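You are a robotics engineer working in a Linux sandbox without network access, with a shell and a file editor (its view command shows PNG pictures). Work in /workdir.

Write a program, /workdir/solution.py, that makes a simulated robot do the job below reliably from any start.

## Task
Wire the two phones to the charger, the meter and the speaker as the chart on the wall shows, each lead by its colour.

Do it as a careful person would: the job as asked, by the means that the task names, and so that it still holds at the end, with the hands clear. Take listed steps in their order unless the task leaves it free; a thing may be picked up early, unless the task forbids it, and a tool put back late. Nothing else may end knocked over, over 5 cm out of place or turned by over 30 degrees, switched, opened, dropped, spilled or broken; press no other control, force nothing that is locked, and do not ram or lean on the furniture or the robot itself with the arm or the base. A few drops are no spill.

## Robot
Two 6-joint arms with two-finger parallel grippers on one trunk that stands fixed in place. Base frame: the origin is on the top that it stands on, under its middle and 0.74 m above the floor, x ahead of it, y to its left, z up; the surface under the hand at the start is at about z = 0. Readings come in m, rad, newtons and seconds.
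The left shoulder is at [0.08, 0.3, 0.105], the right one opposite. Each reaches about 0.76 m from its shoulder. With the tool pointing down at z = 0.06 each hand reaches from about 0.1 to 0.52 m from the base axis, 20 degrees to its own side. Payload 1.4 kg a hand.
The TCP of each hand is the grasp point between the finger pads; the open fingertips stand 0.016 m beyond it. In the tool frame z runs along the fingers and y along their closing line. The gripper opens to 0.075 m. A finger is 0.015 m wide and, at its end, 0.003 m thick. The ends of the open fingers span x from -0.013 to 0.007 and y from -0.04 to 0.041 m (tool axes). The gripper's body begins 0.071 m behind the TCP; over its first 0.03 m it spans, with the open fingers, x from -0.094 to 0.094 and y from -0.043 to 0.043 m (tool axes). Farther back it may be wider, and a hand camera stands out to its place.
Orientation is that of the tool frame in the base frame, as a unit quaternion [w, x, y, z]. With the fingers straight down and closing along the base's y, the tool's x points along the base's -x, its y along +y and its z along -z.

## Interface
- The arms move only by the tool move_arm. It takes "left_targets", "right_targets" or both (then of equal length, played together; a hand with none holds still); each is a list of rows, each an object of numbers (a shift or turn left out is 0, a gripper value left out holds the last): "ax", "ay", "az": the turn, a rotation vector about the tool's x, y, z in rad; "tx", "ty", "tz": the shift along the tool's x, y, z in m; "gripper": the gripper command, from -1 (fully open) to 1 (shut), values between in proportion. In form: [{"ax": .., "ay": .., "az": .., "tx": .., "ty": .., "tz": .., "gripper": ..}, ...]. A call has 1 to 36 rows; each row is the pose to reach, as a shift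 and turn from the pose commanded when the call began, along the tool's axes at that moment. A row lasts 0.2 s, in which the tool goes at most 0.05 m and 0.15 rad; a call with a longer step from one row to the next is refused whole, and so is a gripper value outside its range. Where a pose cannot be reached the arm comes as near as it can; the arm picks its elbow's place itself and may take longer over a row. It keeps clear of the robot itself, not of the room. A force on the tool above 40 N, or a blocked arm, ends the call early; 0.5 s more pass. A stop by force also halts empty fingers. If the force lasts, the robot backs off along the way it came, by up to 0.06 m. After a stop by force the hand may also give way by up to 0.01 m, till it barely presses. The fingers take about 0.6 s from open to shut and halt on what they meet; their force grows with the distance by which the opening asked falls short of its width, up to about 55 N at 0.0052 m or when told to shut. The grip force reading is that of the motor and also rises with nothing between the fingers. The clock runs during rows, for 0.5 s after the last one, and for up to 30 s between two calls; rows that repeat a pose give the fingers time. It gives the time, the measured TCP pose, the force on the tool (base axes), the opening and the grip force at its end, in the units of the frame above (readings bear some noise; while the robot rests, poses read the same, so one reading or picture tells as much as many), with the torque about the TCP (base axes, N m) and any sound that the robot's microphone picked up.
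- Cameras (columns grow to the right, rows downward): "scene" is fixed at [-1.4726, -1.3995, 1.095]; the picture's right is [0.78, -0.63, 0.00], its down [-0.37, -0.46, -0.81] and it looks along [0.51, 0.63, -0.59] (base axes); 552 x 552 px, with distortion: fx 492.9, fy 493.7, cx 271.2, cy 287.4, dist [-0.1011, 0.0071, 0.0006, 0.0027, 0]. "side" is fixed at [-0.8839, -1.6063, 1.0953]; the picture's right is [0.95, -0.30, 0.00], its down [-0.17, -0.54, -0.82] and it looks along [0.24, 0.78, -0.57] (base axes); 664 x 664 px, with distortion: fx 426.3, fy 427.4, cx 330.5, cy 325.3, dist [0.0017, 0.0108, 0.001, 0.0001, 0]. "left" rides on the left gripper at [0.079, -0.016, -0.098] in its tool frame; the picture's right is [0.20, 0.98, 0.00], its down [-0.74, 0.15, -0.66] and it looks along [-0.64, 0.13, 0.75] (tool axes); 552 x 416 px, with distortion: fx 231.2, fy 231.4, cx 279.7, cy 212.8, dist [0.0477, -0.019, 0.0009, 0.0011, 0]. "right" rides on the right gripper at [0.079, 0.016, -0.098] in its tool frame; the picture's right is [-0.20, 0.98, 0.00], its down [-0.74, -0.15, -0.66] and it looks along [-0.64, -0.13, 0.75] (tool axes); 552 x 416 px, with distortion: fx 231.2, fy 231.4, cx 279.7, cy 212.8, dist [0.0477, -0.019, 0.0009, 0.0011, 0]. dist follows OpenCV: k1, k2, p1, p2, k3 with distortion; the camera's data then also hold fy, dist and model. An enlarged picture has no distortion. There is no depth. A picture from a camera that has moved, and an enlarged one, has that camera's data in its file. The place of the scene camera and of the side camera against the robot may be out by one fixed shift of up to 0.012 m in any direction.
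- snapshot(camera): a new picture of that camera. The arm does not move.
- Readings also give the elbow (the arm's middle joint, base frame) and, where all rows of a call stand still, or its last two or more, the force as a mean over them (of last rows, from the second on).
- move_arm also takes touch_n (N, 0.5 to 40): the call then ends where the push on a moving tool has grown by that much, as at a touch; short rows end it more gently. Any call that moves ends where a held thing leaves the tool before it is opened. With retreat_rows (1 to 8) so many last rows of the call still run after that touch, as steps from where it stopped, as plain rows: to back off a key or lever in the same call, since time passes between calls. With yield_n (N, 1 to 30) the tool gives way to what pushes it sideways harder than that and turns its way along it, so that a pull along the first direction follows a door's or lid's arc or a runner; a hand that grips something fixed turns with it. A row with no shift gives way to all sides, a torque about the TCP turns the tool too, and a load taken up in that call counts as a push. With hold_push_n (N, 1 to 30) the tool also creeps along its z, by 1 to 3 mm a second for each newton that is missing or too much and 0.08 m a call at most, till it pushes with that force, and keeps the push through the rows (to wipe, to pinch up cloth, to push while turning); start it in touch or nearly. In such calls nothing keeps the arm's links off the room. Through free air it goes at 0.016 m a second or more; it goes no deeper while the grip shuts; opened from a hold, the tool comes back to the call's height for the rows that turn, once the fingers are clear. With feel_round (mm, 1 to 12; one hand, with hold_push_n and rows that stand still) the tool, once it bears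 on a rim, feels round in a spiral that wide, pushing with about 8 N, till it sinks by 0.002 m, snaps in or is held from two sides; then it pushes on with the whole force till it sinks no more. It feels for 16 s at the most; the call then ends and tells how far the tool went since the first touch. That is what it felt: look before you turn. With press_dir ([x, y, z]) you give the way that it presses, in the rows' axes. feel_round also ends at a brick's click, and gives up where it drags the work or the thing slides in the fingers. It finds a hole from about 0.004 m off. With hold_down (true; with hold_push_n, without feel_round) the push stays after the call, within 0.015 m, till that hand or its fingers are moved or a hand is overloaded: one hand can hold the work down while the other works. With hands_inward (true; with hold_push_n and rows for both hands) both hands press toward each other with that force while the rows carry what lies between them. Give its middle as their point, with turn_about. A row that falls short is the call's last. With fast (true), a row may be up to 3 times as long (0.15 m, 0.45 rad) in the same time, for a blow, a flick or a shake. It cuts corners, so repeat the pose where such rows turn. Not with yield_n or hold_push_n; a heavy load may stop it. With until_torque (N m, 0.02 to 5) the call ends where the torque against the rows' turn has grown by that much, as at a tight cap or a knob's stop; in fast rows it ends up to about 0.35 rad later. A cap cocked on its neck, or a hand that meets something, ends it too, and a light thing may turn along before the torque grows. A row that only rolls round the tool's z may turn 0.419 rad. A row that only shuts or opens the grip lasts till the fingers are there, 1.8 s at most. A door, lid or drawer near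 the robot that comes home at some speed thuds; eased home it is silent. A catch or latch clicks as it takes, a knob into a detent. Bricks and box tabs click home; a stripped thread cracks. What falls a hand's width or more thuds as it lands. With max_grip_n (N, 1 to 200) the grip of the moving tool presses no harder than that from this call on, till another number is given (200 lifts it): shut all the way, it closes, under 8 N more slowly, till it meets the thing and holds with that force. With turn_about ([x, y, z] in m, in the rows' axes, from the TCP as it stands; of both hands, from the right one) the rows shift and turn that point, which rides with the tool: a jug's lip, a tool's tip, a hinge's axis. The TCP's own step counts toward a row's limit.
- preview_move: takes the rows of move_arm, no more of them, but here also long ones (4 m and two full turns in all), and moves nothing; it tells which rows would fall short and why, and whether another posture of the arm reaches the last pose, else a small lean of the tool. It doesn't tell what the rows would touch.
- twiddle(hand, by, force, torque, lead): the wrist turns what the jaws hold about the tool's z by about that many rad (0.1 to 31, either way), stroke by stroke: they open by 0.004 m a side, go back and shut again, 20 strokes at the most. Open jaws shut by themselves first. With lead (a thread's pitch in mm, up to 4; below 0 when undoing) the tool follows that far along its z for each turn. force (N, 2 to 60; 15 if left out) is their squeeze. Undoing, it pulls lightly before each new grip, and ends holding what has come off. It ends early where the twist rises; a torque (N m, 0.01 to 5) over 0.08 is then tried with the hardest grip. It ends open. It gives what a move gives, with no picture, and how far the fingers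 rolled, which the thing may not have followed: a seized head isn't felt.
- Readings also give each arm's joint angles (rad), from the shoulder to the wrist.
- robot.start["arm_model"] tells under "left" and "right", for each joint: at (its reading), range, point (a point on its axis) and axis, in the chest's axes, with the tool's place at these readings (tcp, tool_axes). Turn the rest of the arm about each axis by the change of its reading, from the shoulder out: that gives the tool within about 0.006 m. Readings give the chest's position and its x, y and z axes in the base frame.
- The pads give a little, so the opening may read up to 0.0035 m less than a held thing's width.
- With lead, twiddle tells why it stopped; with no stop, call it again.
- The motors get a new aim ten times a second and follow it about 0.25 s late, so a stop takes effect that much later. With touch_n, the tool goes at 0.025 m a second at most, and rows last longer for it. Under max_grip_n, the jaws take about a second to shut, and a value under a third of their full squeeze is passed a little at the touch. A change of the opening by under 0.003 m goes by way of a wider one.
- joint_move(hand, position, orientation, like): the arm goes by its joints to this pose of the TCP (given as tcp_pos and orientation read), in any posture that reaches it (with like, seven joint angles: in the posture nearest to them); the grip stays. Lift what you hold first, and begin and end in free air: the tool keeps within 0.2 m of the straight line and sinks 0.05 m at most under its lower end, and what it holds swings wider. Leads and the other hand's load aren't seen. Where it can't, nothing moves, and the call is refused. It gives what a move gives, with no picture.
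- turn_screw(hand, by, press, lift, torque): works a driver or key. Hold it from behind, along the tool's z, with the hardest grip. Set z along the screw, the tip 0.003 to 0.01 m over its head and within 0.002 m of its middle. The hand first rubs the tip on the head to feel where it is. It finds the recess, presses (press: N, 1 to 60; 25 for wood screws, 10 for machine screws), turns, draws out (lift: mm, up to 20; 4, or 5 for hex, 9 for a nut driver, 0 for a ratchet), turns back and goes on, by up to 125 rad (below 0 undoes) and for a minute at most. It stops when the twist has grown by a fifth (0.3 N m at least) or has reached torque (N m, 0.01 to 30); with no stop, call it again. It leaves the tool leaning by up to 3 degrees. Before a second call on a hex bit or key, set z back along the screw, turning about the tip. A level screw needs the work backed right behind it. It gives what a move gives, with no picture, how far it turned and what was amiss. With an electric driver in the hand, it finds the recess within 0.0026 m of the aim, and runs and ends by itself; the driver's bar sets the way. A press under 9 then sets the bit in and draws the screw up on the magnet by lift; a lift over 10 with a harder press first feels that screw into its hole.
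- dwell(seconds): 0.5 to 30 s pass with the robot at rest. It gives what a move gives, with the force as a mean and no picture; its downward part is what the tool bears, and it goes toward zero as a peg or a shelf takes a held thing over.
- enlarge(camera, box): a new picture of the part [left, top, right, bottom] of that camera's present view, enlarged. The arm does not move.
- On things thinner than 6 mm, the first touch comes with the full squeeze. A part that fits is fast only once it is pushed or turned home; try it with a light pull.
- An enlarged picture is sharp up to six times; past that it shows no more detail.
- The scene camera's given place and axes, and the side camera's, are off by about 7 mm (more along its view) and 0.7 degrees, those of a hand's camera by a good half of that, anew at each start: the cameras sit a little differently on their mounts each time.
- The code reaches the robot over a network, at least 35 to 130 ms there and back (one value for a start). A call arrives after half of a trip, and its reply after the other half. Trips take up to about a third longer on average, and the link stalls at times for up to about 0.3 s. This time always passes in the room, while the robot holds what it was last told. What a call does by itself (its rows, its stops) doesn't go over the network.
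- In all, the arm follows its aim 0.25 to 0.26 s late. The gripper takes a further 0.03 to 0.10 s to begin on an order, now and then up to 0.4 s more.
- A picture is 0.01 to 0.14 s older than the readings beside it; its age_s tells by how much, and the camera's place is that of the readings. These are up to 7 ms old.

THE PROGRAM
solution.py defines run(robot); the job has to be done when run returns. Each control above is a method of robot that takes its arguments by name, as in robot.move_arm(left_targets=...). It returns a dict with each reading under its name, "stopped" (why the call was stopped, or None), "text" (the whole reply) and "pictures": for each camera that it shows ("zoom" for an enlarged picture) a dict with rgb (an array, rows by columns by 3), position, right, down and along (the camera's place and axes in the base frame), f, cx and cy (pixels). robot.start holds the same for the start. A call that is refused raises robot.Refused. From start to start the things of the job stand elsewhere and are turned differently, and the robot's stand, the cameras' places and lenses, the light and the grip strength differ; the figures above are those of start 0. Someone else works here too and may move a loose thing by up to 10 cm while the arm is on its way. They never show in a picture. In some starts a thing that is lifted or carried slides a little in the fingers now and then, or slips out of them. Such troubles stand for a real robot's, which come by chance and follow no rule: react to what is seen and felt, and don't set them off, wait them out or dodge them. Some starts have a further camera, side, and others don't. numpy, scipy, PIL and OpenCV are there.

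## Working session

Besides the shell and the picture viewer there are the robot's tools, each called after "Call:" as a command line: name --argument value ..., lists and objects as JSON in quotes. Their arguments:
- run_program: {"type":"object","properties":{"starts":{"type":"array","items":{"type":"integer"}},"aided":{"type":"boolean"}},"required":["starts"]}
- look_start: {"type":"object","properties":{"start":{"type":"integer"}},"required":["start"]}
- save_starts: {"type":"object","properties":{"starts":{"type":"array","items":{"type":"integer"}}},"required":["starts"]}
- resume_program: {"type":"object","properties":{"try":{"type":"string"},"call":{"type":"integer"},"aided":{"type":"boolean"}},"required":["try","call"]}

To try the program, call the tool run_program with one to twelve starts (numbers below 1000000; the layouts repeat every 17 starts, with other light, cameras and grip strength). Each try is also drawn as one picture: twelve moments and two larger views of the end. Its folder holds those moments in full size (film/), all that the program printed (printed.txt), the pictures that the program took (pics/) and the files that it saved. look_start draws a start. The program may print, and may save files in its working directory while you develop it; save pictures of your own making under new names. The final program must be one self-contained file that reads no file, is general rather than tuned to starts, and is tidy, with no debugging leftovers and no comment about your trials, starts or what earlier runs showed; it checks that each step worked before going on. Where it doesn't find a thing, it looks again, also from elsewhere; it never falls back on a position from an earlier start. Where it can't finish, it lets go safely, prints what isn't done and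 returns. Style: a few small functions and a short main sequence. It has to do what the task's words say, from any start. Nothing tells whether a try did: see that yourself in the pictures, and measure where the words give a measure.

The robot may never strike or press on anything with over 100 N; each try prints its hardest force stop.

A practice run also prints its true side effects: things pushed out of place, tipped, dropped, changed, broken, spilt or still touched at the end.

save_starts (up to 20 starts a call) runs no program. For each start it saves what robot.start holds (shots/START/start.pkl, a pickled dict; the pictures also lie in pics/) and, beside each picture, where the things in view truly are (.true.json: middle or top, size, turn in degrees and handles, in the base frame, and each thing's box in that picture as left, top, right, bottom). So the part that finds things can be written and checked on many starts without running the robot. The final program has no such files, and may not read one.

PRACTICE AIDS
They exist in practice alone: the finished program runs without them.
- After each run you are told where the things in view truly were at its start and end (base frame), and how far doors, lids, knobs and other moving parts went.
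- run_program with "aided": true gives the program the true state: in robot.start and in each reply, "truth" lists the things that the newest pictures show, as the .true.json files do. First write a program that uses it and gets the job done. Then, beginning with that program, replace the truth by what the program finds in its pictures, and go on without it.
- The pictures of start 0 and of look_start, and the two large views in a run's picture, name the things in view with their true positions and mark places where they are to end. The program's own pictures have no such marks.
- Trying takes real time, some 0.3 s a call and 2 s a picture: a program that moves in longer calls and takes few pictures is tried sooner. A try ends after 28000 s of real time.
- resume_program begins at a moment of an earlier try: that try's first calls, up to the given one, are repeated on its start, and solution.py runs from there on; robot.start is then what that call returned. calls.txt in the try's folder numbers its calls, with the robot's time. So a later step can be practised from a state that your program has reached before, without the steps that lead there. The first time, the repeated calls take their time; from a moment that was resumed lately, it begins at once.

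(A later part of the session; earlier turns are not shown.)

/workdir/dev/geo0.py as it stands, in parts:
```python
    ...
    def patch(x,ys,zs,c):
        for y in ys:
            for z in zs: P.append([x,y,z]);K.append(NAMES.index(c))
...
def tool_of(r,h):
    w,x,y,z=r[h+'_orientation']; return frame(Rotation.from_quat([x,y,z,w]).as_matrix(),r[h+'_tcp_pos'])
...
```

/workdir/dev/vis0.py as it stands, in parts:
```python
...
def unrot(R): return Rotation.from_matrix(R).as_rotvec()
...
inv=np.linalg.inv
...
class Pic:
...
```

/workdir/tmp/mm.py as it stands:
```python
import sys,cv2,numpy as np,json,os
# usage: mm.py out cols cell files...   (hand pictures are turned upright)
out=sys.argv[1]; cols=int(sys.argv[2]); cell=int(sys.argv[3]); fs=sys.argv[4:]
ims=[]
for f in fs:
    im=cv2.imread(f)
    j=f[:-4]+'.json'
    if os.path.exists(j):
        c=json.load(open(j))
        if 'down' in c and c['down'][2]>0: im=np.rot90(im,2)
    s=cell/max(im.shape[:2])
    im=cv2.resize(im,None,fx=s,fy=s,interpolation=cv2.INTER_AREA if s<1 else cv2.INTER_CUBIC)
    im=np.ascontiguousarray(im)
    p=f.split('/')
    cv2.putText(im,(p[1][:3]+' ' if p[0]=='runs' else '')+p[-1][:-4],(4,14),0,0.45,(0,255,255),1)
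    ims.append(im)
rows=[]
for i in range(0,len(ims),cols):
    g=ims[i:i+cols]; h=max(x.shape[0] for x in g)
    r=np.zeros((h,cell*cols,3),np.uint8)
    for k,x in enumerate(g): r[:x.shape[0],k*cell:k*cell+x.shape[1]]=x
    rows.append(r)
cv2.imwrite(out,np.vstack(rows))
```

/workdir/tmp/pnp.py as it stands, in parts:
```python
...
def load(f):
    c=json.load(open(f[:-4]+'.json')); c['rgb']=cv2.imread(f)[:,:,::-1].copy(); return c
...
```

View /workdir/tmp/a.png

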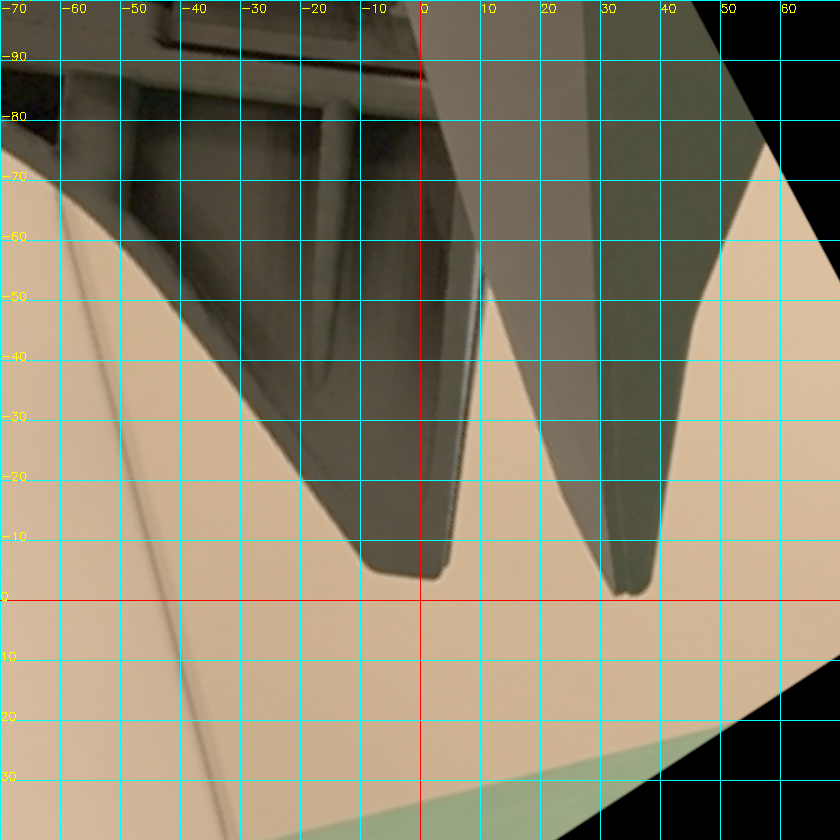

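```bash
cd /workdir
python3 - <<'EOF'
import pickle,sys,numpy as np
sys.path.insert(0,'dev');sys.path.insert(0,'tmp')
from geo0 import *; from kin import Kin
np.set_printoptions(suppress=True,precision=4,linewidth=200)
start,log=pickle.load(open('runs/007_start6/log.pkl','rb'))
e=[e for e in log if e[0]=='pic'][8]
print(e[2].keys()); print(e[2]['text']); print({k:v for k,v in e[2]['pictures']['zoom'].items() if k!='rgb'})
print(e[3]['text']); print(start.keys()); print(start['arm_model']['left'])
for h in('left','right'):
  K=Kin(start,h)
  for e in [e for e in log if e[0]=='pic' and e[1]==h][::6]:
    r=e[3]; q=np.array(r[h+'_joint angles'])[[0,1,3,4,5,6]]; p,R,_,_=K.fk(q); T=tool_of(r,h)
    c=Pic(e[2]['pictures']['zoom']); E=inv(T)@c.T
    print((p-T[:3,3])*1000,unrot(R.T@T[:3,:3]),E[:3,3],unrot(E[:3,:3]),c.f)
EOF
python3 dev/t5.py | grep -v '^\['
```

```text
dict_keys(['stopped', 'text', '1.47 times; it has an f, cx and cy of its own', 'truth', 'pictures'])
1.47 times; it has an f, cx and cy of its own
{'position': array([0.2372, 0.1361, 0.1346]), 'right': array([-0.6062,  0.7849, -0.1286]), 'down': array([0.0717, 0.215 , 0.974 ]), 'along': array([ 0.792 ,  0.5812, -0.1866]), 'f': 340.7, 'cx': 276.1, 'cy': 263.9, 'age_s': 0.046}
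clock: 21.9
left_tcp_pos: [0.3373, 0.2088, 0.1071]
left_orientation: [0.32, -0.232, 0.915, 0.081]
left_ft_force: [-0.2, -0.3, 0.2]
left_ft_torque: [0.03, 0.02, 0.0]
left_width: 0.075
left_gripper_force: 0.1
left_joint angles: [0.52, -0.19, 0.0, 2.126, 0.806, 2.129, 0.902]
left_elbow: [0.0344, 0.3113, 0.361]
right_tcp_pos: [0.3978, -0.2975, 0.1215]
right_orientation: [-0.015, 0.001, 1.0, 0.001]
right_ft_force: [0.5, -0.2, -1.0]
right_ft_torque: [-0.01, -0.01, -0.01]
right_width: 0.0751
right_gripper_force: 0.0
right_joint angles: [0.005, 0.459, 0.0, 1.278, 1.433, 1.569, 0.007]
right_elbow: [0.1964, -0.3015, 0.3411]
left joints allow a turn about the tool's z of: [3.142, -1.047]
chest position: [0.0001, 0.0001, 0.1049]
chest axes: [[1.0, 0.0, 0.0], [0.0, 1.0, 0.0], [0.0, 0.0, 1.0]]
dict_keys(['stopped', 'text', 'clock', 'left_tcp_pos', 'left_orientation', 'left_ft_force', 'left_ft_torque', 'left_width', 'left_gripper_force', 'left_joint angles', 'left_elbow', 'right_tcp_pos', 'right_orientation', 'right_ft_force', 'right_ft_torque', 'right_width', 'right_gripper_force', 'right_joint angles', 'right_elbow', 'chest position', 'chest axes', 'truth', 'pictures', 'arm_model'])
{'at': [0.00646, 0.44785, 0.0, 1.32104, 1.39295, 1.56888, 0.00646], 'range': [[-2.58309, 3.01942], [-1.53589, 2.05949], [0.0, 0.0], [0.03491, 3.05433], [-1.53589, 1.53589], [0.03491, 3.10669], [-2.05949, 2.05949]], 'point': [[0.06, 0.3, -0.0409], [0.08, 0.2998, 0.0], [0.08, 0.2998, 0.0], [0.1943, 0.2991, 0.238], [0.4463, 0.2975, 0.2487], [0.4843, 0.2972, 0.1739], [0.4441, 0.2974, 0.1394]], 'axis': [[0.0, 0.0, -1.0], [0.0065, 1.0, 0.0], [0.0, 0.0, 0.0], [0.0065, 1.0, 0.0], [0.0065, 1.0, 0.0], [0.9998, -0.0065, -0.0201], [0.0201, 0.0019, 0.9998]], 'slides': [False, False, False, False, False, False, False],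 'tcp': [0.3975, 0.2972, 0.0093], 'tool_axes': [[-0.9998, 0.0001, 0.0201], [0.0001, 1.0, -0.0019], [-0.0201, -0.0019, -0.9998]]}
[ 0.0879 -0.5525 -0.6116] [-0.0005  0.001   0.0007] [ 0.0788 -0.0171 -0.0983] [-0.603  -0.4893  1.3032] 251.0
[ 0.098   0.0914 -0.1664] [-0.0002  0.0012 -0.0014] [ 0.0794 -0.0161 -0.0982] [-0.6016 -0.4888  1.3023] 340.7
[ 0.1039 -0.178  -0.2536] [-0.002   0.0016  0.0006] [ 0.0792 -0.0167 -0.098 ] [-0.6003 -0.4905  1.3037] 340.7
[-0.1216 -0.2263  0.0151] [-0.0011 -0.0019 -0.0003] [ 0.0792 -0.0169 -0.0985] [-0.5995 -0.4879  1.3032] 382.1
[0.4543 0.0072 0.0707] [-0.0004  0.0001  0.0011] [ 0.0793 -0.0169 -0.0984] [-0.6007 -0.4883  1.3037] 382.1
[-0.1067 -0.0766 -0.2681] [-0.0005 -0.0011  0.0006] [ 0.079  -0.0167 -0.0985] [-0.6002 -0.4892  1.3029] 382.1
[ 0.2613 -0.0657  0.3345] [-0.0003  0.0014  0.0004] [ 0.0793 -0.0169 -0.0985] [-0.6005 -0.4892  1.3031] 382.1
[ 0.4327  0.5137 -0.0084] [ 0.0006 -0.001   0.0022] [ 0.0791 -0.017  -0.0983] [-0.6002 -0.4881  1.3027] 382.1
[0.1306 0.1894 0.1303] [ 0.0002  0.0016 -0.0003] [ 0.0794 -0.0169 -0.0982] [-0.6017 -0.4902  1.3036] 382.1
[ 0.0419 -0.1154 -0.5757] [-0.0017 -0.0013 -0.0016] [ 0.0791 -0.0168 -0.0981] [-0.5988 -0.4894  1.3026] 382.1
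[ 0.1313 -0.091  -0.2057] [0.0002 0.0001 0.0002] [ 0.0784  0.0151 -0.0978] [-0.5164 -0.6334  1.689 ] 251.0
[ 0.3638  0.3763 -0.103 ] [-0.0002 -0.001  -0.0021] [ 0.0779  0.0158 -0.0981] [-0.5145 -0.6333  1.6916] 340.7
[ 0.079   0.1745 -0.0317] [-0.0008  0.0007 -0.0026] [ 0.0789  0.0157 -0.0983] [-0.5143 -0.6344  1.6908] 340.7
[ 0.1286  0.214  -0.6307] [-0.0003 -0.0005 -0.0002] [ 0.0783  0.0151 -0.0981] [-0.5168 -0.634   1.6898] 382.1
[-0.141   0.3434 -0.3478] [ 0.0007 -0.0005  0.0007] [ 0.0782  0.0154 -0.098 ] [-0.5158 -0.6335  1.6905] 382.1
[ 0.2302  0.0011 -0.1244] [ 0.001  -0.0001 -0.0012] [ 0.0784  0.0153 -0.0981] [-0.5168 -0.6337  1.6917] 382.1
[-0.1607  0.0309  0.011 ] [-0.0015  0.0006  0.0002] [ 0.0786  0.0156 -0.0982] [-0.5164 -0.6346  1.6884] 382.1
[-0.2994 -0.0957 -0.5278] [-0.0015 -0.0013  0.0018] [ 0.0788  0.0157 -0.0982] [-0.5162 -0.6335  1.6892] 382.1
[-0.3437 -0.2135 -0.3964] [-0.0025 -0.0013  0.0014] [ 0.0785  0.0152 -0.0985] [-0.5156 -0.6345  1.6887] 382.1
[ 0.4155  0.2158 -0.2287] [-0.0011  0.001  -0.0013] [ 0.0784  0.0156 -0.0977] [-0.5156 -0.6351  1.6895] 382.1
== 0 left [0.91, 0.93, 0.94, 0.92, 0.92, 0.88, 0.94, 0.8, 0.92, 0.91, 0.91, 0.89, 0.92, 0.88, 0.92]
dq [ 0.76 -1.19  1.98 -2.41  0.75  0.5 ] m [ 1.99 -0.63 -3.06] [ 0.05 -0.54 -0.01] k [0. 0. 0. 0. 0. 0.] rms [0.6  0.87 1.31 0.24 0.06 0.17]
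dq [ 0.86 -2.86  3.8  -2.43  0.86  0.55] m [ 2.41 -0.69 -0.98] [-0.01 -0.36 -0.01] k [-0.    4.12 -6.95 13.28 -1.74 -0.07] rms [0.56 0.86 0.75 0.18 0.1  0.18]
== 0 right [0.79, 0.83, 0.87, 0.63, 0.84, 0.79, 0.76, 0.79, 0.78, 0.76, 0.8, 0.75, 0.74, 0.73, 0.84]
dq [-1.6   1.46 -0.79  3.15 -1.57  0.51] m [-3.36  1.78  4.29] [-0.25 -0.4  -0.03] k [0. 0. 0. 0. 0. 0.] rms [0.89 2.08 1.87 0.2  0.09 0.13]
dq [-1.73  2.7  -6.46  3.71 -1.99  0.38] m [-3.    1.24  4.8 ] [ 0.05 -0.69 -0.02] k [ 0.   -3.61 18.98 -8.82 -0.13  0.15] rms [0.52 1.99 0.56 0.24 0.13 0.11]
== 6 left [0.93, 0.91, 0.88, 0.84, 0.86, 0.8, 0.87, 0.9, 0.83, 0.9, 0.92, 0.78, 0.89, 0.84, 0.86]
dq [0.03 0.36 0.48 0.26 1.38 1.59] m [-1.03 -1.62 -2.02] [ 0.45 -0.81  0.03] k [0. 0. 0. 0. 0. 0.] rms [0.56 1.15 1.05 0.2  0.09 0.14]
dq [ 0.15 -0.02 -1.69  0.69  1.38  1.66] m [-0.56 -1.13 -0.04] [ 0.35 -0.74  0.01] k [-0.    0.94  6.75 -1.85  5.03 -0.54] rms [0.43 1.17 0.88 0.18 0.1  0.14]
== 6 right [0.81, 0.82, 0.81, 0.79, 0.87, 0.78, 0.87, 0.84, 0.83, 0.81, 0.79, 0.76, 0.84, 0.86, 0.81]
dq [ 1.14 -0.93  2.05 -2.47  1.57 -1.79] m [-0.2   0.77 -3.53] [ 0.65 -0.54 -0.09] k [0. 0. 0. 0. 0. 0.] rms [0.53 0.67 0.49 0.21 0.05 0.14]
dq [ 1.27 -1.65  1.8  -2.36  1.58 -1.71] m [-0.15  0.53 -1.76] [ 0.75 -0.48 -0.09] k [ 0.    1.7   0.5   7.2   0.55 -0.36] rms [0.47 0.66 0.46 0.18 0.08 0.14]
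```

```bash
cd /workdir && cat > dev/a_geom.py <<'EOF'
"""Wire two phones, a charger, a meter and a speaker with five coloured leads, as the wall chart shows.

Poses are 4 x 4 matrices in metres. The world frame is the shelf's: x points into the devices, whose
faces lie at x = 0, and z = 0 is the table. A plug's frame sits in the middle of the front of its
body, with x along its metal tip, so that it equals the socket's frame once the plug is home.
"""
import cv2
import numpy as np
from numpy.linalg import inv, norm
from scipy.spatial.transform import Rotation

MM = 0.001
DEG = np.pi / 180
RNG = np.random.default_rng(0)


class Trouble(Exception):
    """A step did not work."""


# ---------------------------------------------------------------- geometry

def rot(vector):
    return cv2.Rodrigues(np.array(vector, float))[0]


def frame(place=(0, 0, 0), axes=np.eye(3)):
    pose = np.eye(4)
    pose[:3, :3], pose[:3, 3] = axes, place
    return pose


def shift(x=0., y=0., z=0.):
    return frame((x, y, z))


def nudge(step):
    """The pose for a shift and a rotation vector."""
    return frame(step[:3], rot(step[3:]))


def gap(a, b):
    """The shift and rotation vector from pose a to pose b, in a's axes."""
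    step = inv(a) @ b
    return np.r_[step[:3, 3], Rotation.from_matrix(step[:3, :3]).as_rotvec()]


def level(place, yaw=0.):
    return frame(place, rot([0, 0, yaw]))


def tool(place, yaw=0., tilt=0.):
    """A tool pose whose fingers point down, and forward by tilt."""
    return level(place, yaw) @ frame(axes=rot([0, np.pi - tilt, 0]))


def heading(pose):
    """The yaw of a plug or a tool, taken from its y axis."""
    return np.arctan2(-pose[0, 1], pose[1, 1])


def carry(pose, points):
    return np.asarray(points) @ np.swapaxes(pose[..., :3, :3], -1, -2) + (
        pose[:3, 3] if pose.ndim == 2 else pose[:, None, :3, 3])


def unit(v):
    return v / (norm(v, axis=-1, keepdims=True) + 1e-12)


def dot(a, b):
    return (a * b).sum(-1)


def grid(*axes):
    return np.stack(np.meshgrid(*axes, indexing='ij'), -1).reshape(-1, len(axes))

EOF
cat > dev/b_vision.py <<'EOF'

# ---------------------------------------------------------------- pictures

# hue and its half width in degrees, least and most saturation, most brightness
TINTS = {'red': (4, 9, .6, 2, 2), 'orange': (20.5, 6, .7, 2, 2), 'yellow': (41, 12, .68, 2, 2),
         'wood': (30, 8, .44, .72, 2), 'green': (100, 38, .2, .48, 2), 'pink': (355, 18, .22, .52, 2),
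         'purple': (285, 30, .35, .8, 2), 'blue': (218, 16, .42, 2, 2), 'black': (0, 200, -1, .35, .22),
         'grey': (0, 200, -1, .3, 2), 'any': (0, 200, -1, 2, 2)}
TINT = {name: i for i, name in enumerate(TINTS)}
TINT_TABLE = np.array(list(TINTS.values()), np.float32)


def likeness(hsv, tint):
    """How well colours match a tint, from 0 to 1."""
    hue, width, low, high, bright = np.moveaxis(TINT_TABLE[tint], -1, 0)
    off = np.abs((hsv[..., 0] - hue + 180) % 360 - 180)
    room = np.minimum(np.minimum(hsv[..., 1] - low, high - hsv[..., 1]), 2 * (bright - hsv[..., 2]))
    return np.clip((width - off) / 6 + .5, 0, 1) * np.clip(room / .1 + .5, 0, 1)


def peek(image, pixels):
    """The image's values at these pixels; zero outside it."""
    flat = pixels.reshape(len(pixels), -1, 2).astype(np.float32)
    return cv2.remap(image, flat, None, cv2.INTER_LINEAR).reshape(pixels.shape[:-1] + image.shape[2:])


class Picture:
    """An undistorted picture with its camera's pose; free is 0 where the gripper covers it."""

    def __init__(self, shot, pose):
        self.rgb = cv2.GaussianBlur(shot['rgb'].astype(np.float32) / 255, (0, 0), .7)
        self.hsv = cv2.cvtColor(self.rgb, cv2.COLOR_RGB2HSV)
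        self.f, self.centre, self.pose = shot['f'], np.array([shot['cx'], shot['cy']]), pose
        self.free = np.ones(self.rgb.shape[:2], np.float32)

    def project(self, points):
        """Pixels of points given in the camera's frame."""
        return self.centre + self.f * points[..., :2] / np.maximum(points[..., 2:], MM)

    def pixels(self, points):
        return self.project(carry(inv(self.pose), points))

    def cover(self, points, margin):
        """Mark the hull of these points as covered."""
        hull = cv2.convexHull(np.rint(self.pixels(points)).astype(np.int32))
        cv2.fillConvexPoly(self.free, hull, 0)
        cv2.polylines(self.free, [hull], True, 0, max(1, int(2 * margin * self.f / .12)))

    def match(self, spots, poses, blur):
        """For each pose, how well spots (x, y, z, tint, weight) show their tints."""
        total = 0
        for tint in np.unique(spots[:, 3]):
            like = cv2.GaussianBlur((likeness(self.hsv, int(tint)) - .5) * self.free, (0, 0), blur)
            some = spots[spots[:, 3] == tint]
            total = total + peek(like, self.pixels(carry(poses, some[:, :3]))) @ some[:, 4]
        return 2 * total / np.abs(spots[:, 4]).sum()


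def spots(tint, weight, xs, ys, zs):
    return grid(xs, ys, zs, [TINT[tint]], [weight])


# ---------------------------------------------------------------- fitting shapes to pictures

EDGE = np.dtype([('at', float, 3), ('n1', float, 3), ('n2', float, 3), ('radius', float),
                 ('inside', int), ('outside', int), ('weight', float), ('hole', bool)])


def box_edges(low, high, radius, inside, outside='any', step=4 * MM, keep=lambda normal: True):
    """Samples along the rounded edges of a box, each with the normals of its two faces."""
    low, high, rows = np.add(low, radius), np.subtract(high, radius), []
    for axis, s1, s2 in grid(range(3), (-1, 1), (-1, 1)):
        n1, n2 = s1 * np.eye(3)[axis - 1], s2 * np.eye(3)[axis - 2]
        count = int(round((high - low)[axis] / step)) * keep(n1 + n2)
        for i in range(count):
            at = np.where(n1 + n2 > 0, high, low)
            at[axis] = low[axis] + (i + .5) / count * (high - low)[axis]
            rows.append((at, n1, n2, radius, TINT[inside], TINT[outside], 1, False))
    return np.array(rows, EDGE)


def patch_edges(corners, normal, inside, outside, count, hole=False):
    """Samples round a flat patch."""
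    rows = []
    for a, b in zip(corners, np.roll(corners, -1, 0)):
        out = unit(np.cross(b - a, normal))
        out *= np.sign(out @ (a - corners.mean(0)))
        for t in np.linspace(0, 1, count + 2)[1:-1]:
            rows.append((a + t * (b - a), normal, unit(.01 * out - normal), 0, TINT[inside], TINT[outside],
                         1 + hole, hole))
    return np.array(rows, EDGE)


class Shape:
    """Edge samples, and boxes (low and high corner) that can hide them."""

    def __init__(self, edges, solids):
        self.edges, self.solids = np.concatenate(edges), np.array(solids)

    def outline(self, picture, pose):
        """The samples that are seen, with their points and outward normals in the camera's frame."""
        view, edges = inv(picture.pose) @ pose, self.edges
        eye = inv(view)[:3, 3]
        sight = unit(edges['at'] - eye)
        out = unit(np.cross(np.cross(edges['n1'], edges['n2']), sight))
        out *= np.sign(dot(out, edges['n1'] + edges['n2']))[:, None]
        at = edges['at'] + edges['radius'][:, None] * out
        hits = (self.solids - (at + .5 * MM * out)[:, None, None]) / (eye - at + 1e-9)[:, None, None]
        hidden = (np.maximum(hits.min(2).max(2), .005) < np.minimum(hits.max(2).min(2), 1)).any(1)
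        at = carry(view, at)
        seen = (dot(edges['n1'], sight) * dot(edges['n2'], sight) < 0) & ~hidden & (at[:, 2] > .03)
        seen &= peek(picture.free, picture.project(at)) > .99
        return edges[seen], at[seen], out[seen] @ view[:3, :3].T


def find_edges(picture, edges, pixels, normals, reach):
    """Along each normal, the three likeliest edges: their distances in pixels and their strengths."""
    steps = np.arange(-reach - 3., reach + 4)
    line = pixels[:, None] + steps[:, None] * normals[:, None]
    side = 1.5 * normals[:, None, ::-1] * [1, -1]
    colour = sum(peek(picture.rgb, line + s * side) for s in (-1, 0, 1)) / 3
    hsv = cv2.cvtColor(colour, cv2.COLOR_RGB2HSV)
    inside, outside = likeness(hsv, edges['inside'][:, None]), likeness(hsv, edges['outside'][:, None])
    change = colour[:, 2:] - colour[:, :-2]
    slope = np.where(edges['hole'][:, None], np.maximum(change.sum(2), 0) / 1.7, norm(change, axis=2))
    telling = edges['inside'][:, None] < TINT['black']
    free = peek(picture.free, line) > .99
    gate = inside[:, :-6] * outside[:, 6:] * (1 - .9 * telling * inside[:, 6:]) * free[:, :-6] * free[:, 6:]
    peak = (slope[:, 2:-2] >= slope[:, 1:-3]) & (slope[:, 2:-2] >= slope[:, 3:-1])
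    strength = np.sqrt(slope[:, 2:-2] * gate * peak / (colour[:, 3:-3].max(2) + .1))
    i, j = np.arange(len(edges))[:, None], np.argsort(-strength, 1)[:, :3]
    before, at, after = (slope[i, j + k] for k in (1, 2, 3))
    distance = steps[3:-3][j] + np.clip(.5 * (before - after) / (before - 2 * at + after - 1e-9), -.5, .5)
    return distance, np.clip(strength[i, j] / .2 - .7, 0, 1.5)


def edge_equations(shape, picture, pose, reach):
    """Edges found near the shape's outline, and how each moves (in pixels) with a step of the pose."""
    edges, at, out = shape.outline(picture, pose)
    if len(edges) < 4:
        return None
    scale = picture.f / at[:, 2]
    distance, strength = find_edges(picture, edges, picture.project(at), unit(out[:, :2]),
                                    int(np.clip(reach * np.median(scale), 2, 50)))
    own = out @ (inv(picture.pose) @ pose)[:3, :3]
    rates = np.c_[own, np.cross(edges['at'], own)] * (scale / norm(out[:, :2], axis=1))[:, None]
    return distance, strength, rates, scale, .3 * edges['weight']


def fit(shape, pictures, prior, spread, reaches, start=None):
    """The shape's pose, its covariance and the share of its outline that lies on edges.

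    spread is the covariance of the prior in the shape's axes; reaches are the search distances in mm.
    """
    pose, stiffness = prior if start is None else start, inv(spread)
    for reach in np.multiply(reaches, MM):
        parts = [p for p in (edge_equations(shape, picture, pose, reach) for picture in pictures) if p]
        if not parts:
            return prior, spread, 0.
        distance, strength, rates, scale, weight = map(np.concatenate, zip(*parts))
        moved, loose = gap(prior, pose), rates / (reach * scale[:, None])
        steps = RNG.multivariate_normal(np.zeros(6), inv(stiffness + loose.T @ loose * 24 / len(rates)),
                                        48 if reach > MM else 1, method='cholesky')
        steps[0] = 0
        for share in (.4, .3, .2, .15, .1, .1, .07, .07):
            width = np.maximum(.6, reach * scale * share)[:, None]
            miss = distance - (steps @ rates.T)[..., None]
            pull = strength / (1 + (miss / width) ** 2 / 2) ** 2
            support = pull.sum(2) + .3
            pull *= weight[:, None] / width ** 2 / support[..., None]
            hessian = (rates.T * pull.sum(2)[:, None]) @ rates + stiffness
            slope = (pull * miss).sum(2) @ rates - (steps + moved) @ stiffness
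            steps += np.linalg.solve(hessian, slope[..., None])[..., 0]
        best = np.argmax(np.log(support) @ weight - dot((steps + moved) @ stiffness, steps + moved) / 2)
        pose = pose @ nudge(steps[best])
    close = np.abs(miss[best]) < np.maximum(1, .15 * MM * scale)[:, None]
    return pose, inv(hessian[best]), (close & (strength > 0)).any(1).mean()


def spread(shifts, turns, about=(0, 0, 0)):
    """The covariance of a pose that is unsure by shifts (mm) and by turns (degrees) about a point."""
    lever = np.eye(6)
    lever[:3, 3:] = np.cross(np.eye(3), about)
    return lever @ np.diag(np.r_[np.ones(3) * shifts * MM, np.ones(3) * turns * DEG] ** 2) @ lever.T

EOF
cat > dev/c_things.py <<'EOF'

# ---------------------------------------------------------------- the things (sizes in mm)

SHELF_TOP, SHELF_FRONT, SHELF_ENDS = 30, -3.5, (-307.4, 227.7)
# middle, width, depth, height, edge radius, tint
DEVICES = {'speaker': (175, 84, 70, 72, 2.8, 'grey'), 'white phone': (78, 66, 135, 15, 3.8, 'any'),
           'charger': (-40, 126, 90, 44, 3.4, 'grey'), 'meter': (-166, 84, 60, 44, 3.7, 'yellow'),
           'pink phone': (-263, 66, 135, 15, 3.8, 'pink')}
# device, kind, y, z
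SOCKETS = {'speaker 5 V': ('speaker', 'barrel', 195, 45), 'speaker AUX': ('speaker', 'jack', 155, 45),
           'white phone jack': ('white phone', 'jack', 97, 36.6), 'white phone USB': ('white phone', 'C', 70, 36.6),
           'charger 5 V': ('charger', 'barrel', 2, 45), 'charger 1': ('charger', 'A', -40, 45),
           'charger 2': ('charger', 'A', -82, 45), 'meter IN': ('meter', 'C', -146, 45),
           'meter OUT': ('meter', 'A', -186, 45), 'pink phone USB': ('pink phone', 'C', -263, 36.6)}
# half width and half height of the dark opening
OPENINGS = {'barrel': (2.7, 2.7), 'jack': (2, 2), 'A': (6.37, 2.46), 'C': (4.85, 1.8)}
# length, width and height of the body, then of the metal tip
PLUGS = {'barrel': (26, 11, 11, 9, 5, 5), 'jack': (26, 10, 10, 13, 3.5, 3.5),
         'A': (24, 16, 9, 10, 12, 4.5), 'C': (24, 13, 8, 8, 9, 3)}
PLUG_RADIUS = 1.5


def opening_edges(kind, y, z):
    wide, high = OPENINGS[kind]
    if wide == high:
        angles = np.arange(12) * np.pi / 6
        ring, count = np.c_[np.cos(angles), np.sin(angles)] / np.cos(np.pi / 12), 1
    else:
        ring, count = np.array([[-1, -1], [1, -1], [1, 1], [-1, 1]]), 4
    corners = np.c_[0 * ring[:, 0], ring * [wide, high] + [y, z]] * MM
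    return patch_edges(corners, [-1, 0, 0], 'any', 'any', count, hole=True)


def device_box(name):
    middle, width, depth, height = DEVICES[name][:4]
    return np.array([[0, middle - width / 2, SHELF_TOP], [depth, middle + width / 2, SHELF_TOP + height]]) * MM


def device_edges(name):
    """A device's openings and its outline above the cradle, or a phone's screen."""
    (low, high), (radius, tint) = device_box(name), DEVICES[name][4:]
    parts = [opening_edges(*socket[1:]) for socket in SOCKETS.values() if socket[0] == name]
    if 'phone' in name:
        screen = grid((low[0] + 4 * MM, high[0] - 3 * MM), (low[1] + 4.1 * MM, high[1] - 4.1 * MM), [high[2]])
        return parts + [patch_edges(screen[[0, 1, 3, 2]], [0, 0, 1], 'grey', tint, 14)]
    outline = box_edges(low, high, radius * MM, tint, keep=lambda normal: normal[2] >= 0)
    return parts + [outline[outline['at'][:, 2] > 40 * MM]]


def shelf_shape():
    board = np.array([[SHELF_FRONT, SHELF_ENDS[0], 0], [140, SHELF_ENDS[1], SHELF_TOP]]) * MM
    edges = [box_edges(*board, .3 * MM, 'wood', 'green', 5 * MM, lambda normal: normal[0] < 0 and normal[2] <= 0)]
    edges += [part for name in DEVICES for part in device_edges(name)]
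    return Shape(edges, np.array([board] + [device_box(name) for name in DEVICES]) + [[1.2 * MM], [-1.2 * MM]])


def shelf_spots():
    along = np.linspace(*SHELF_ENDS, 32)[1:-1]
    parts = [spots('wood', 1, [SHELF_FRONT], along, (4, 26)), spots('green', 1, (-9, -20), along, [0]),
             spots('green', 1, [SHELF_FRONT], np.add(SHELF_ENDS, (-5, 5)), (5, 10, 15))]
    for middle, width, _, height, _, tint in DEVICES.values():
        across = middle + np.linspace(-.42, .42, 6) * width
        parts.append(spots('grey' if tint == 'any' else tint, 1 + (tint in ('yellow', 'pink')), [0], across,
                           SHELF_TOP + height * np.array([.2, .55, .85])))
    return np.vstack(parts) * [MM, MM, MM, 1, 1]


def plug_shape(kind, colour):
    length, width, height, tip, tip_width, tip_height = np.multiply(PLUGS[kind], MM)
    body = np.array([[-length, -width / 2, -height / 2], [0, width / 2, height / 2]])
    edges = box_edges(*body, PLUG_RADIUS * MM, colour, step=MM)
    neck = np.array([[-length - 14 * MM, -3.6 * MM, -4 * MM], [-length, 3.6 * MM, 3.6 * MM]])
    return Shape([edges], [body + [[.7 * MM], [-.7 * MM]], neck])


def plug_spots(colour):
    """Points on a plug and its cable, and round it, about the middle of its body."""
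    return np.vstack([spots(colour, 1, np.linspace(-10, 10, 7), (-3.5, 0, 3.5), [0]),
                      spots(colour, 2, (-15, -19, -23, -27), [0], [0]),
                      spots(colour, -1, (-8, 0, 8), (-13, 13), [0]),
                      spots(colour, -1, (-22, -28), (-8, 8), [0]),
                      spots(colour, -1.5, (19, 23), (-3, 0, 3), [0])]) * [MM, MM, MM, 1, 1]


def socket_pose(name):
    return shift(0, *np.multiply(SOCKETS[name][2:], MM))


SHELF = shelf_shape()

EOF
cat > dev/d_hand.py <<'EOF'

# ---------------------------------------------------------------- a hand and its camera

FULL_WIDTH = 75 * MM
FINGERTIP = np.array([7, 1.1, 16]) * MM  # the corner nearest the camera, from the finger's inner face
# cuts through a finger: z, least and most x, least and most y from its inner face
FINGER = [grid((xa, xb), (ya, yb), [z]) * MM for z, xa, xb, ya, yb in (
    (16, -6, 7, 0, 2.3), (-11.5, -31, 7.6, .5, 7), (-38, -52, 8, 2, 17.5), (-70, -60, 10, 3, 32))]
PALM = grid((-20, 30), (-45, 45), (-66, -90)) * MM
WHOLE_VIEW = [20, 30, 540, 416]


def camera_pose(shot):
    return frame(shot['position'], Rotation.from_matrix(np.c_[shot['right'], shot['down'], shot['along']]).as_matrix())


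class Hand:
    """One arm. Its readings are off, so a Kalman filter learns their errors from pictures of the shelf.

    The errors are six joint offsets, six joint sags, the tool's mounting and the shelf's place.
    """

    def __init__(self, robot, side):
        self.robot, self.side, self.reply = robot, side, robot.start
        model, joints = robot.start['arm_model'][side], [0, 1, 3, 4, 5, 6]
        chest = np.array(robot.start['chest position'])
        self.zero, self.limits = np.array(model['at'])[joints], np.array(model['range'])[joints]
        self.points, self.axes = np.array(model['point'])[joints] + chest, unit(np.array(model['axis'])[joints])
        self.tip = frame(model['tcp'] + chest, Rotation.from_matrix(np.transpose(model['tool_axes'])).as_matrix())
        self.lens = robot.start['pictures'][side]
        self.eye = inv(self.reading()) @ camera_pose(self.lens)
        self.errors = np.r_[np.zeros(18), .44, .1, 0]
        self.doubt = np.diag(np.r_[.05, [.03] * 5, [.1] * 6, [.004] * 3, [.01] * 3, .04, .09, .002] ** 2)
        self.learnt_at = np.eye(4)

    def read(self, name):
        return np.array(self.reply[f'{self.side}_{name}'])

    def reading(self):
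        return frame(self.read('tcp_pos'), Rotation.from_quat(np.roll(self.read('orientation'), -1)).as_matrix())

    def forward(self, joints):
        """The tool's pose at these joint angles, and its Jacobian."""
        pose, axes, points = np.eye(4), [], []
        for axis, point, angle in zip(self.axes, self.points, joints - self.zero):
            axes.append(pose[:3, :3] @ axis)
            points.append(carry(pose, point))
            turn = rot(axis * angle)
            pose = pose @ frame(point - turn @ point, turn)
        pose = pose @ self.tip
        return pose, np.hstack([np.cross(axes, pose[:3, 3] - points), axes]).T

    def true_pose(self, joints, errors=None):
        errors = self.errors if errors is None else errors
        pose, rates = self.forward(joints)
        load = rates[2] + np.cross(rates[3:].T, -.1 * pose[:3, 2])[:, 2]
        return frame(-errors[18:]) @ self.forward(joints + errors[:6] + errors[6:12] * load)[0] @ nudge(errors[12:18])

    def solve(self, target, model, joints):
        """The joint angles at which the model gives the target pose, or None."""
        for _ in range(40):
            pose = model(joints)
            miss = (gap(pose, target).reshape(2, 3) @ pose[:3, :3].T).ravel()
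            if norm(miss) < 5e-5:
                return joints
            rates = self.forward(joints)[1]
            step = np.linalg.solve(rates.T @ rates + 1e-5 * np.eye(6), rates.T @ miss)
            joints = joints + step * min(1, .4 / np.abs(step).max())
        return None

    def joints(self):
        rough = self.read('joint angles')[[0, 1, 3, 4, 5, 6]]
        exact = self.solve(self.reading(), lambda joints: self.forward(joints)[0], rough)
        return rough if exact is None else exact

    def pose(self):
        return self.true_pose(self.joints())

    def leeway(self, target):
        """How far the joints stay from their limits at this pose, in radians; negative if out of reach."""
        joints = self.solve(target, self.true_pose, self.zero)
        return -1. if joints is None else min((joints - self.limits[:, 0]).min(), (self.limits[:, 1] - joints).min())

    def unsureness(self):
        """The pose's rates of change with the errors, and its covariance, in the tool's axes."""
        joints = self.joints()
        pose = self.true_pose(joints)
        rates = np.transpose([gap(pose, self.true_pose(joints, self.errors + step)) / MM for step in np.eye(21) * MM])
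        return rates, rates @ self.doubt @ rates.T + spread(1.2, .25)

    def learn(self, measured, covariance):
        if norm(gap(self.learnt_at, measured) * [1, 1, 1, .1, .1, .1]) > 15 * MM:
            for _ in range(2):
                rates, expected = self.unsureness()
                gain = self.doubt @ rates.T @ inv(expected + 4 * covariance)
                self.errors = self.errors + gain @ gap(self.pose(), measured)
                if _ or norm(gap(self.pose(), measured)[:3]) < 5 * MM:
                    break
            self.doubt = self.doubt - gain @ rates @ self.doubt
            self.learnt_at = measured

    def rows(self, steps, grip=None, **options):
        """Play shifts and turns, given from the present pose in the tool's axes."""
        rows = [dict(zip(('tx', 'ty', 'tz', 'ax', 'ay', 'az'), map(float, step))) for step in steps]
        if grip is not None:
            rows[0]['gripper'] = float(1 - 2 * grip / FULL_WIDTH)
        self.reply = self.robot.move_arm(**{f'{self.side}_targets': rows}, **options)

    def open(self, width):
        self.rows([np.zeros(6)] * 2, grip=width)

    def go(self, *targets, stride=30 * MM, **options):
        """Move through these poses on straight lines, turning about the vertical the way that the wrist can."""
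        joints, here = self.joints(), self.pose()
        origin, steps = self.forward(joints)[0], []
        for target in targets:
            yaws = np.array([heading(here), heading(target)])
            a, b = (level((0, 0, 0), -yaw) @ frame(axes=pose[:3, :3]) for yaw, pose in zip(yaws, (here, target)))
            way, lean = target[:3, 3] - here[:3, 3], gap(a, b)
            count = int(max(norm(way) / stride, (norm(lean) + np.ptp(yaws)) / (4 * stride))) + 1
            for t in np.arange(1, count + 1) / count:
                waypoint = level(here[:3, 3] + t * way, yaws @ [1 - t, t]) @ a @ nudge(t * lean)
                joints = self.solve(waypoint, self.true_pose, joints)
                if joints is None:
                    raise Trouble('a place is out of reach')
                steps.append(self.forward(joints)[0])
            here = target
        while steps:
            part, steps = steps[:35], steps[35:]
            self.rows([gap(origin, pose) for pose in part + part[-1:]], **options)
            origin = part[-1]
            if self.reply['stopped']:
                break

    def look(self, point=None, size=None):
        """A picture of the whole view, or one enlarged to show so many metres round a point."""
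        pose, box = self.pose(), WHOLE_VIEW
        if point is not None:
            x, y, z = carry(inv(pose @ self.eye), point)
            half = np.clip(self.lens['f'] * size / z / 2, 46, 260) * np.array([1, .755])
            middle = np.array([self.lens['cx'], self.lens['cy']]) + self.lens['f'] * np.array([x, y]) / z
            middle = np.clip(middle, half, [552, 416] - half)
            box = np.rint(np.r_[middle - half, middle + half]).astype(int).tolist()
        picture = Picture(self.robot.enlarge(camera=self.side, box=box)['pictures']['zoom'], pose @ self.eye)
        for side in (-1, 1):
            for cuts in zip(FINGER, FINGER[1:]):
                picture.cover(carry(pose, (np.vstack(cuts) + [0, self.read('width') / 2, 0]) * [1, side, 1]), MM)
        picture.cover(carry(pose, PALM), MM)
        return picture

    def calibrate_eye(self):
        """Place the camera by where it sees the open fingertips, dark against the wall."""
        picture = self.look(carry(self.pose(), FINGERTIP * [1, 0, 1]), .12)
        bright, view, lhs, rhs = picture.hsv[..., 2], inv(self.eye), [], []
        dark = (bright < (np.percentile(bright, 3) + np.median(bright)) / 2).astype(np.uint8)
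        for side in (-1, 1):
            point = carry(view, (FINGERTIP + [0, self.read('width') / 2, 0]) * [1, side, 1])
            (x, y), r = picture.project(point).astype(int), int(16 * MM * picture.f / point[2])
            left, top = max(x - r, 0), max(y - r, 0)
            labels = cv2.connectedComponents(dark[top:y + 2 * r, left:x + r])[1]
            if not labels[-1].any():
                raise Trouble('a fingertip is not to be seen')
            rows, columns = np.nonzero(labels == np.bincount(labels[-1][labels[-1] > 0]).argmax())
            end = rows <= rows.min() + .6 * MM * picture.f / point[2]
            seen = np.array([columns[end].mean() + left, rows.min() + top - .5])
            across = np.c_[np.eye(2), (picture.centre - seen) / picture.f]
            lhs.append(across @ view[:3, :3])
            rhs.append(across @ point)
        correction = frame(np.linalg.lstsq(np.vstack(lhs), np.concatenate(rhs), rcond=None)[0])
        if norm(correction[:3, 3]) > 20 * MM:
            raise Trouble('the fingertips are not where they should be')
        self.eye = correction @ self.eye

EOF
cat > dev/e_find.py <<'EOF'

# ---------------------------------------------------------------- finding things

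def in_axes(covariance, pose):
    """A covariance given in a pose's axes, in those of its parent frame."""
    turn = np.kron(np.eye(2), pose[:3, :3])
    turn[:3, 3:] = np.cross(np.eye(3), pose[:3, 3]) @ pose[:3, :3]
    return turn @ covariance @ turn.T


def guess_shelf(picture, covariance):
    """The shelf's rough pose, by its colours."""
    middle, wide, marks = np.zeros(6), covariance, shelf_spots()
    for blur, count in zip(np.geomspace(6, 1, 10), [6000] + [800] * 9):
        steps = RNG.multivariate_normal(middle, wide, count)
        poses = np.array([nudge(step) for step in steps])
        score = 150 * picture.match(marks, poses, blur * picture.f / 250) - .3 * dot(steps @ inv(covariance), steps)
        best = steps[np.argsort(-score)[:60]]
        wide = .75 * (best - middle).T @ (best - middle) / len(best) + .15 * wide
        middle = best.mean(0)
    return nudge(middle)


def see_shelf(hand, pictures):
    """Fit the shelf, learn the arm's errors from it and correct the pictures' poses; tells if it worked."""
    pose = hand.pose()
    covariance = in_axes(hand.unsureness()[1], pose)
    for attempt in range(4):
        start = guess_shelf(pictures[0], covariance) if attempt or np.trace(hand.doubt[18:, 18:]) > 9e-3 else None
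        shelf, unsure, share = fit(SHELF, pictures, np.eye(4), 4 * covariance, (8, 5, 3, 2, 1), start)
        if share > .62:
            for picture in pictures:
                picture.pose = inv(shelf) @ picture.pose
            hand.learn(inv(shelf) @ pose, in_axes(unsure, inv(pose) @ shelf))
            return True
    return False


def spot_plugs(picture, colour):
    """Places that look like a plug of this colour lying on the table, best first, as (score, pose)."""
    xs, ys = np.arange(-.5, -.005, MM), np.arange(-.6, .5, MM)
    table = grid(xs, ys, [5 * MM]).reshape(len(xs), len(ys), 3)
    like = peek(likeness(picture.hsv, TINT[colour]) * picture.free, picture.pixels(table))
    thick = cv2.blur(like, (7, 7)) * (cv2.blur(like, (35, 35)) < .6)
    seeds = table[::2, ::2][thick[::2, ::2] > max(.6, np.sort(thick, axis=None)[-2400])]
    if not len(seeds):
        return []
    turns = np.array([level((0, 0, 0), yaw) for yaw in np.arange(-180, 180, 10) * DEG])
    poses = np.tile(turns, (len(seeds), 1, 1))
    poses[:, :3, 3] = np.repeat(seeds, len(turns), 0)
    scores, found = picture.match(plug_spots(colour), poses, .5), []
    while scores.max() > .5 and len(found) < 4:
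        best = poses[scores.argmax()]
        found.append((scores.max(), best @ shift(12.5 * MM)))
        near = np.abs(carry(inv(best), poses[:, :3, 3]))
        scores[(near[:, 0] < 24 * MM) & (near[:, 1] < 10 * MM)] = 0
    return found

EOF
cat > dev/hook.py <<'EOF'

# ---- development hook
import pickle, time, os, traceback
np.set_printoptions(suppress=True, precision=2, linewidth=200)
class Rec:
    def __init__(s, robot, replay=None, upto=0):
        s.robot = robot; s.log = []; s.replay = []; s.Refused = getattr(robot, 'Refused', Exception)
        if replay:
            s.start, log = load_log(replay); s.replay = log[:upto]
        else: s.start = robot.start
    def __getattr__(s, name):
        def call(**k):
            if s.replay:
                n, k0, r = s.replay.pop(0); assert n == name, (n, name, len(s.log))
            else:
                if s.robot is None: raise SystemExit('log over')
                r = getattr(s.robot, name)(**k)
            s.log.append((name, k, r))
            for l in r['text'].split('\n'):
                if name != 'enlarge' and not l.startswith(('left_', 'right_', 'chest', 'clock', 'left joints', 'right joints')): print('  ![%d]' % len(s.log), l[:300])
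            return r
        return call
    def dump(s):
        log = []
        for n, k, r in s.log:
            r = dict(r); r.pop('text', None) if False else None
            if r.get('pictures'): r['pictures'] = {c: dict(p, rgb=cv2.imencode('.png', p['rgb'])[1]) for c, p in r['pictures'].items()}
            log.append((n, k, r))
        pickle.dump((s.start, log), open('log.pkl', 'wb'))
def load_log(path):
    start, log = pickle.load(open(path + '/log.pkl', 'rb'))
    for n, k, r in log:
        for p in (r.get('pictures') or {}).values(): p['rgb'] = cv2.imdecode(p['rgb'], 1)
    return start, log
def draw(picture, items, s=1.5):
    im = cv2.resize((picture.rgb ** .7 * 255 * (.7 + .3 * picture.free[..., None])).astype(np.uint8)[:, :, ::-1], None, fx=s, fy=s, interpolation=cv2.INTER_CUBIC)
    for shape, pose in items:
        for u in picture.project(shape.outline(picture, pose)[1]):
            cv2.circle(im, tuple(int(v) for v in np.clip((u + .5) * s * 16 - 8, -1e6, 1e6)), 16, (255, 255, 0), -1, cv2.LINE_AA, 4)
    return np.ascontiguousarray(np.rot90(im, 2))
def show(name, picture, *items):
    cv2.imwrite('d%03d_%s.jpg' % (len(REC.log), name), draw(picture, items))
def fmt(pose_or_step):
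    v = gap(np.eye(4), pose_or_step) if np.ndim(pose_or_step) == 2 else pose_or_step
    return '[%.1f %.1f %.1f | %.1f %.1f %.1f]' % (*(v[:3] / MM), *(v[3:] / DEG))
def say(*a): print('[%d]' % len(REC.log), *a)
_main = run
def run(robot):
    global REC
    REC = Rec(robot, *REPLAY)
    try: _main(REC)
    except Exception: traceback.print_exc(file=__import__('sys').stdout)
    finally:
        if robot is not None: REC.dump()
EOF
cat > dev/x1.py <<'EOF'
REPLAY=()
TILT=40*DEG
def grasp_pose(kind,tilt=TILT,back=18*MM):
    R=tool((0,0,0),0,tilt)
    return shift(-back,0,(-PLUGS[kind][2]/2+.7)*MM)@R@frame(-FINGERTIP*[1,0,1])
def prepare(hand,s):
    p=hand.pose()[:3,3]
    hand.go(tool(p+[-.04,-s*.03,.1],0,40*DEG),tool(p+[-.04,-s*.08,.2],0,80*DEG)); hand.calibrate_eye(); say(hand.side,'eye',hand.eye[:3,3]*1000)
    hand.go(tool(p+[-.08,-s*.2,.06],0,35*DEG))
    for i,(x,y,z,yaw,tilt) in enumerate([(None,)*5,(-.1,0,.12,0,30),(-.06,.12,.08,15,40),(-.13,.04,.08,-25,45),(-.15,.06,.14,20,20),(-.06,0,.075,0,35)]):
        if x is not None: hand.go(tool((x,-hand.errors[19]+s*(y+.03),z),s*yaw*DEG,tilt*DEG))
        pic=hand.look(); before=hand.pose(); ok=see_shelf(hand,[pic]); say(ok,fmt(gap(before@hand.eye,pic.pose)),hand.errors[18:]*1000); show('shelf',pic,(SHELF,np.eye(4)))
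def run(robot):
    L,R=Hand(robot,'left'),Hand(robot,'right')
    prepare(R,-1); R.go(tool((-.14,-.35-R.errors[19],.14),0,20*DEG))
    L.errors[18:]=R.errors[18:]
    prepare(L,1)
    for y in (.2,.05):
        L.go(tool((-.13,y,.15),0,12*DEG)); pic=L.look()
        for c in ('black','red','orange','purple','blue'):
            f=spot_plugs(pic,c); say(c,[(round(s,2),fmt(frame(L.errors[18:])@p@shift(-.0125))) for s,p in f])
            show(c,pic,*[(plug_shape('C',c),p) for s,p in f])
EOF
cat > dev/mk.sh <<'EOF'
#!/bin/sh
# usage: mk.sh main.py
cd /workdir; cat dev/a_geom.py dev/b_vision.py dev/c_things.py dev/d_hand.py dev/e_find.py "$@" dev/hook.py > solution.py; python3 -c "import solution"
EOF
chmod +x dev/mk.sh; dev/mk.sh dev/x1.py
```

```text
(no output)
```

Call:
run_program --starts '[0]' --aided true

```text
start 0: the program ran to its end; ended at 46 s after 33 calls; force stops 0; side effects: none; picture: runs/009_start0/film.png
truly, at the start (base frame, m): black lead middle [0.278, 0.228, 0.002]; black plug middle [0.386, 0.232, 0.005], turned -102.0 degrees; black plug middle [0.374, 0.179, 0.005], turned -102.0 degrees; orange lead middle [0.263, 0.038, 0.002]; orange plug middle [0.35, 0.099, 0.005], turned -70.0 degrees; red lead middle [0.308, -0.079, 0.003]; red plug middle [0.413, -0.07, 0.006], turned -72.0 degrees; purple lead middle [0.187, -0.07, 0.002]; blue lead middle [0.271, -0.258, 0.002]; blue plug middle [0.375, -0.25, 0.004], turned -101.0 degrees; blue plug middle [0.367, -0.303, 0.005], turned -101.0 degrees; pink phone middle [0.531, -0.263, 0.038], turned -90.0 degrees; test speaker middle [0.499, 0.175, 0.066], turned -90.0 degrees; red swivel cap middle [0.308, -0.38, 0.007], turned -90.0 degrees; charge meter middle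 [0.494, -0.166, 0.052], turned -90.0 degrees; guide disc middle [0.46, -0.435, 0.009], turned -90.0 degrees
truly, at the end (base frame, m): black lead middle [0.278, 0.228, 0.002]; black plug middle [0.386, 0.232, 0.005], turned -102.0 degrees; black plug middle [0.374, 0.179, 0.005], turned -102.0 degrees; orange lead middle [0.263, 0.038, 0.002]; orange plug middle [0.35, 0.099, 0.005], turned -70.0 degrees; orange plug middle [0.367, 0.047, 0.004], turned -70.0 degrees; red lead middle [0.308, -0.079, 0.003]; red plug middle [0.396, -0.019, 0.006], turned -72.0 degrees; red plug middle [0.413, -0.07, 0.006], turned -72.0 degrees; purple lead middle [0.187, -0.07, 0.002]; purple plug middle [0.288, -0.037, 0.005], turned -86.0 degrees; blue lead middle [0.271, -0.258, 0.002]; blue plug middle [0.375, -0.25, 0.004], turned -101.0 degrees; blue plug middle [0.367, -0.303, 0.005], turned -101.0 degrees; red swivel cap middle [0.308, -0.38, 0.007], turned -90.0 degrees; purple swivel cap middle [0.308, -0.428, 0.007], turned -90.0 degrees
[2] right eye [ 75.04  16.83 -88.14]
[4] True [84.7 -24.8 -32.3 | 2.9 -1.8 -1.5] [460.84   5.25  -0.19]
[6] True [1.4 4.0 1.1 | 0.1 -0.2 -0.1] [458.31  -0.66  -0.05]
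[8] True [5.1 -0.4 1.5 | 0.0 0.5 0.3] [446.81   4.26   0.48]
[10] True [0.5 -2.1 0.7 | -0.1 0.0 -0.4] [447.55   2.2    0.71]
[12] True [0.1 0.1 0.0 | 0.1 -0.1 0.0] [447.69   2.12   0.73]
[14] True [-0.8 -0.1 2.0 | -0.1 -0.1 -0.1] [448.1    0.86   0.78]
[17] left eye [ 80.26 -16.13 -95.66]
[19] True [1.8 -8.0 -23.1 | -2.0 -0.7 -1.2] [473.24  -0.12   1.19]
[21] True [0.4 -1.0 1.7 | -0.0 -0.1 0.0] [475.19  -0.05   1.3 ]
[23] True [-0.7 1.1 -0.8 | 0.0 -0.2 -0.2] [473.09  -0.02   1.32]
[25] True [3.4 0.0 -0.4 | 0.2 0.1 0.4] [470.67  -0.47   1.17]
[27] True [-1.1 0.4 -0.2 | 0.0 0.3 -0.2] [470.74  -0.1    1.18]
[29] True [1.1 0.3 1.3 | 0.1 -0.1 0.0] [470.97   0.63   1.2 ]
[31] black [(np.float64(0.75), '[379.0 184.6 6.2 | 0.0 0.0 -10.0]'), (np.float64(0.7), '[391.0 236.6 6.2 | 0.0 0.0 -10.0]'), (np.float64(0.54), '[363.0 238.6 6.2 | -0.0 -0.0 -180.0]')]
[31] red [(np.float64(1.0), '[399.0 -11.4 6.2 | 0.0 0.0 20.0]'), (np.float64(0.5), '[407.0 -19.4 6.2 | 0.0 0.0 -10.0]')]
[31] orange [(np.float64(1.0), '[371.0 54.6 6.2 | 0.0 0.0 20.0]'), (np.float64(1.0), '[353.0 102.6 6.2 | 0.0 0.0 20.0]')]
[31] purple []
[31] blue []
[33] black [(np.float64(0.55), '[359.0 182.6 6.2 | -0.0 -0.0 -180.0]')]
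[33] red [(np.float64(1.0), '[421.0 -71.4 6.2 | 0.0 0.0 10.0]'), (np.float64(0.99), '[403.0 -17.4 6.2 | 0.0 0.0 20.0]'), (np.float64(0.53), '[397.0 -77.4 6.2 | -0.0 -0.0 -150.0]')]
[33] orange [(np.float64(1.0), '[373.0 48.6 6.2 | 0.0 0.0 20.0]'), (np.float64(1.0), '[357.0 98.6 6.2 | 0.0 0.0 20.0]')]
[33] purple []
[33] blue []
```

```bash
cd /workdir && python3 tmp/mm.py tmp/m0.png 2 690 runs/009_start0/d031_black.jpg runs/009_start0/d033_red.jpg runs/009_start0/d004_shelf.jpg runs/009_start0/d029_shelf.jpg
```

```text
(no output)
```

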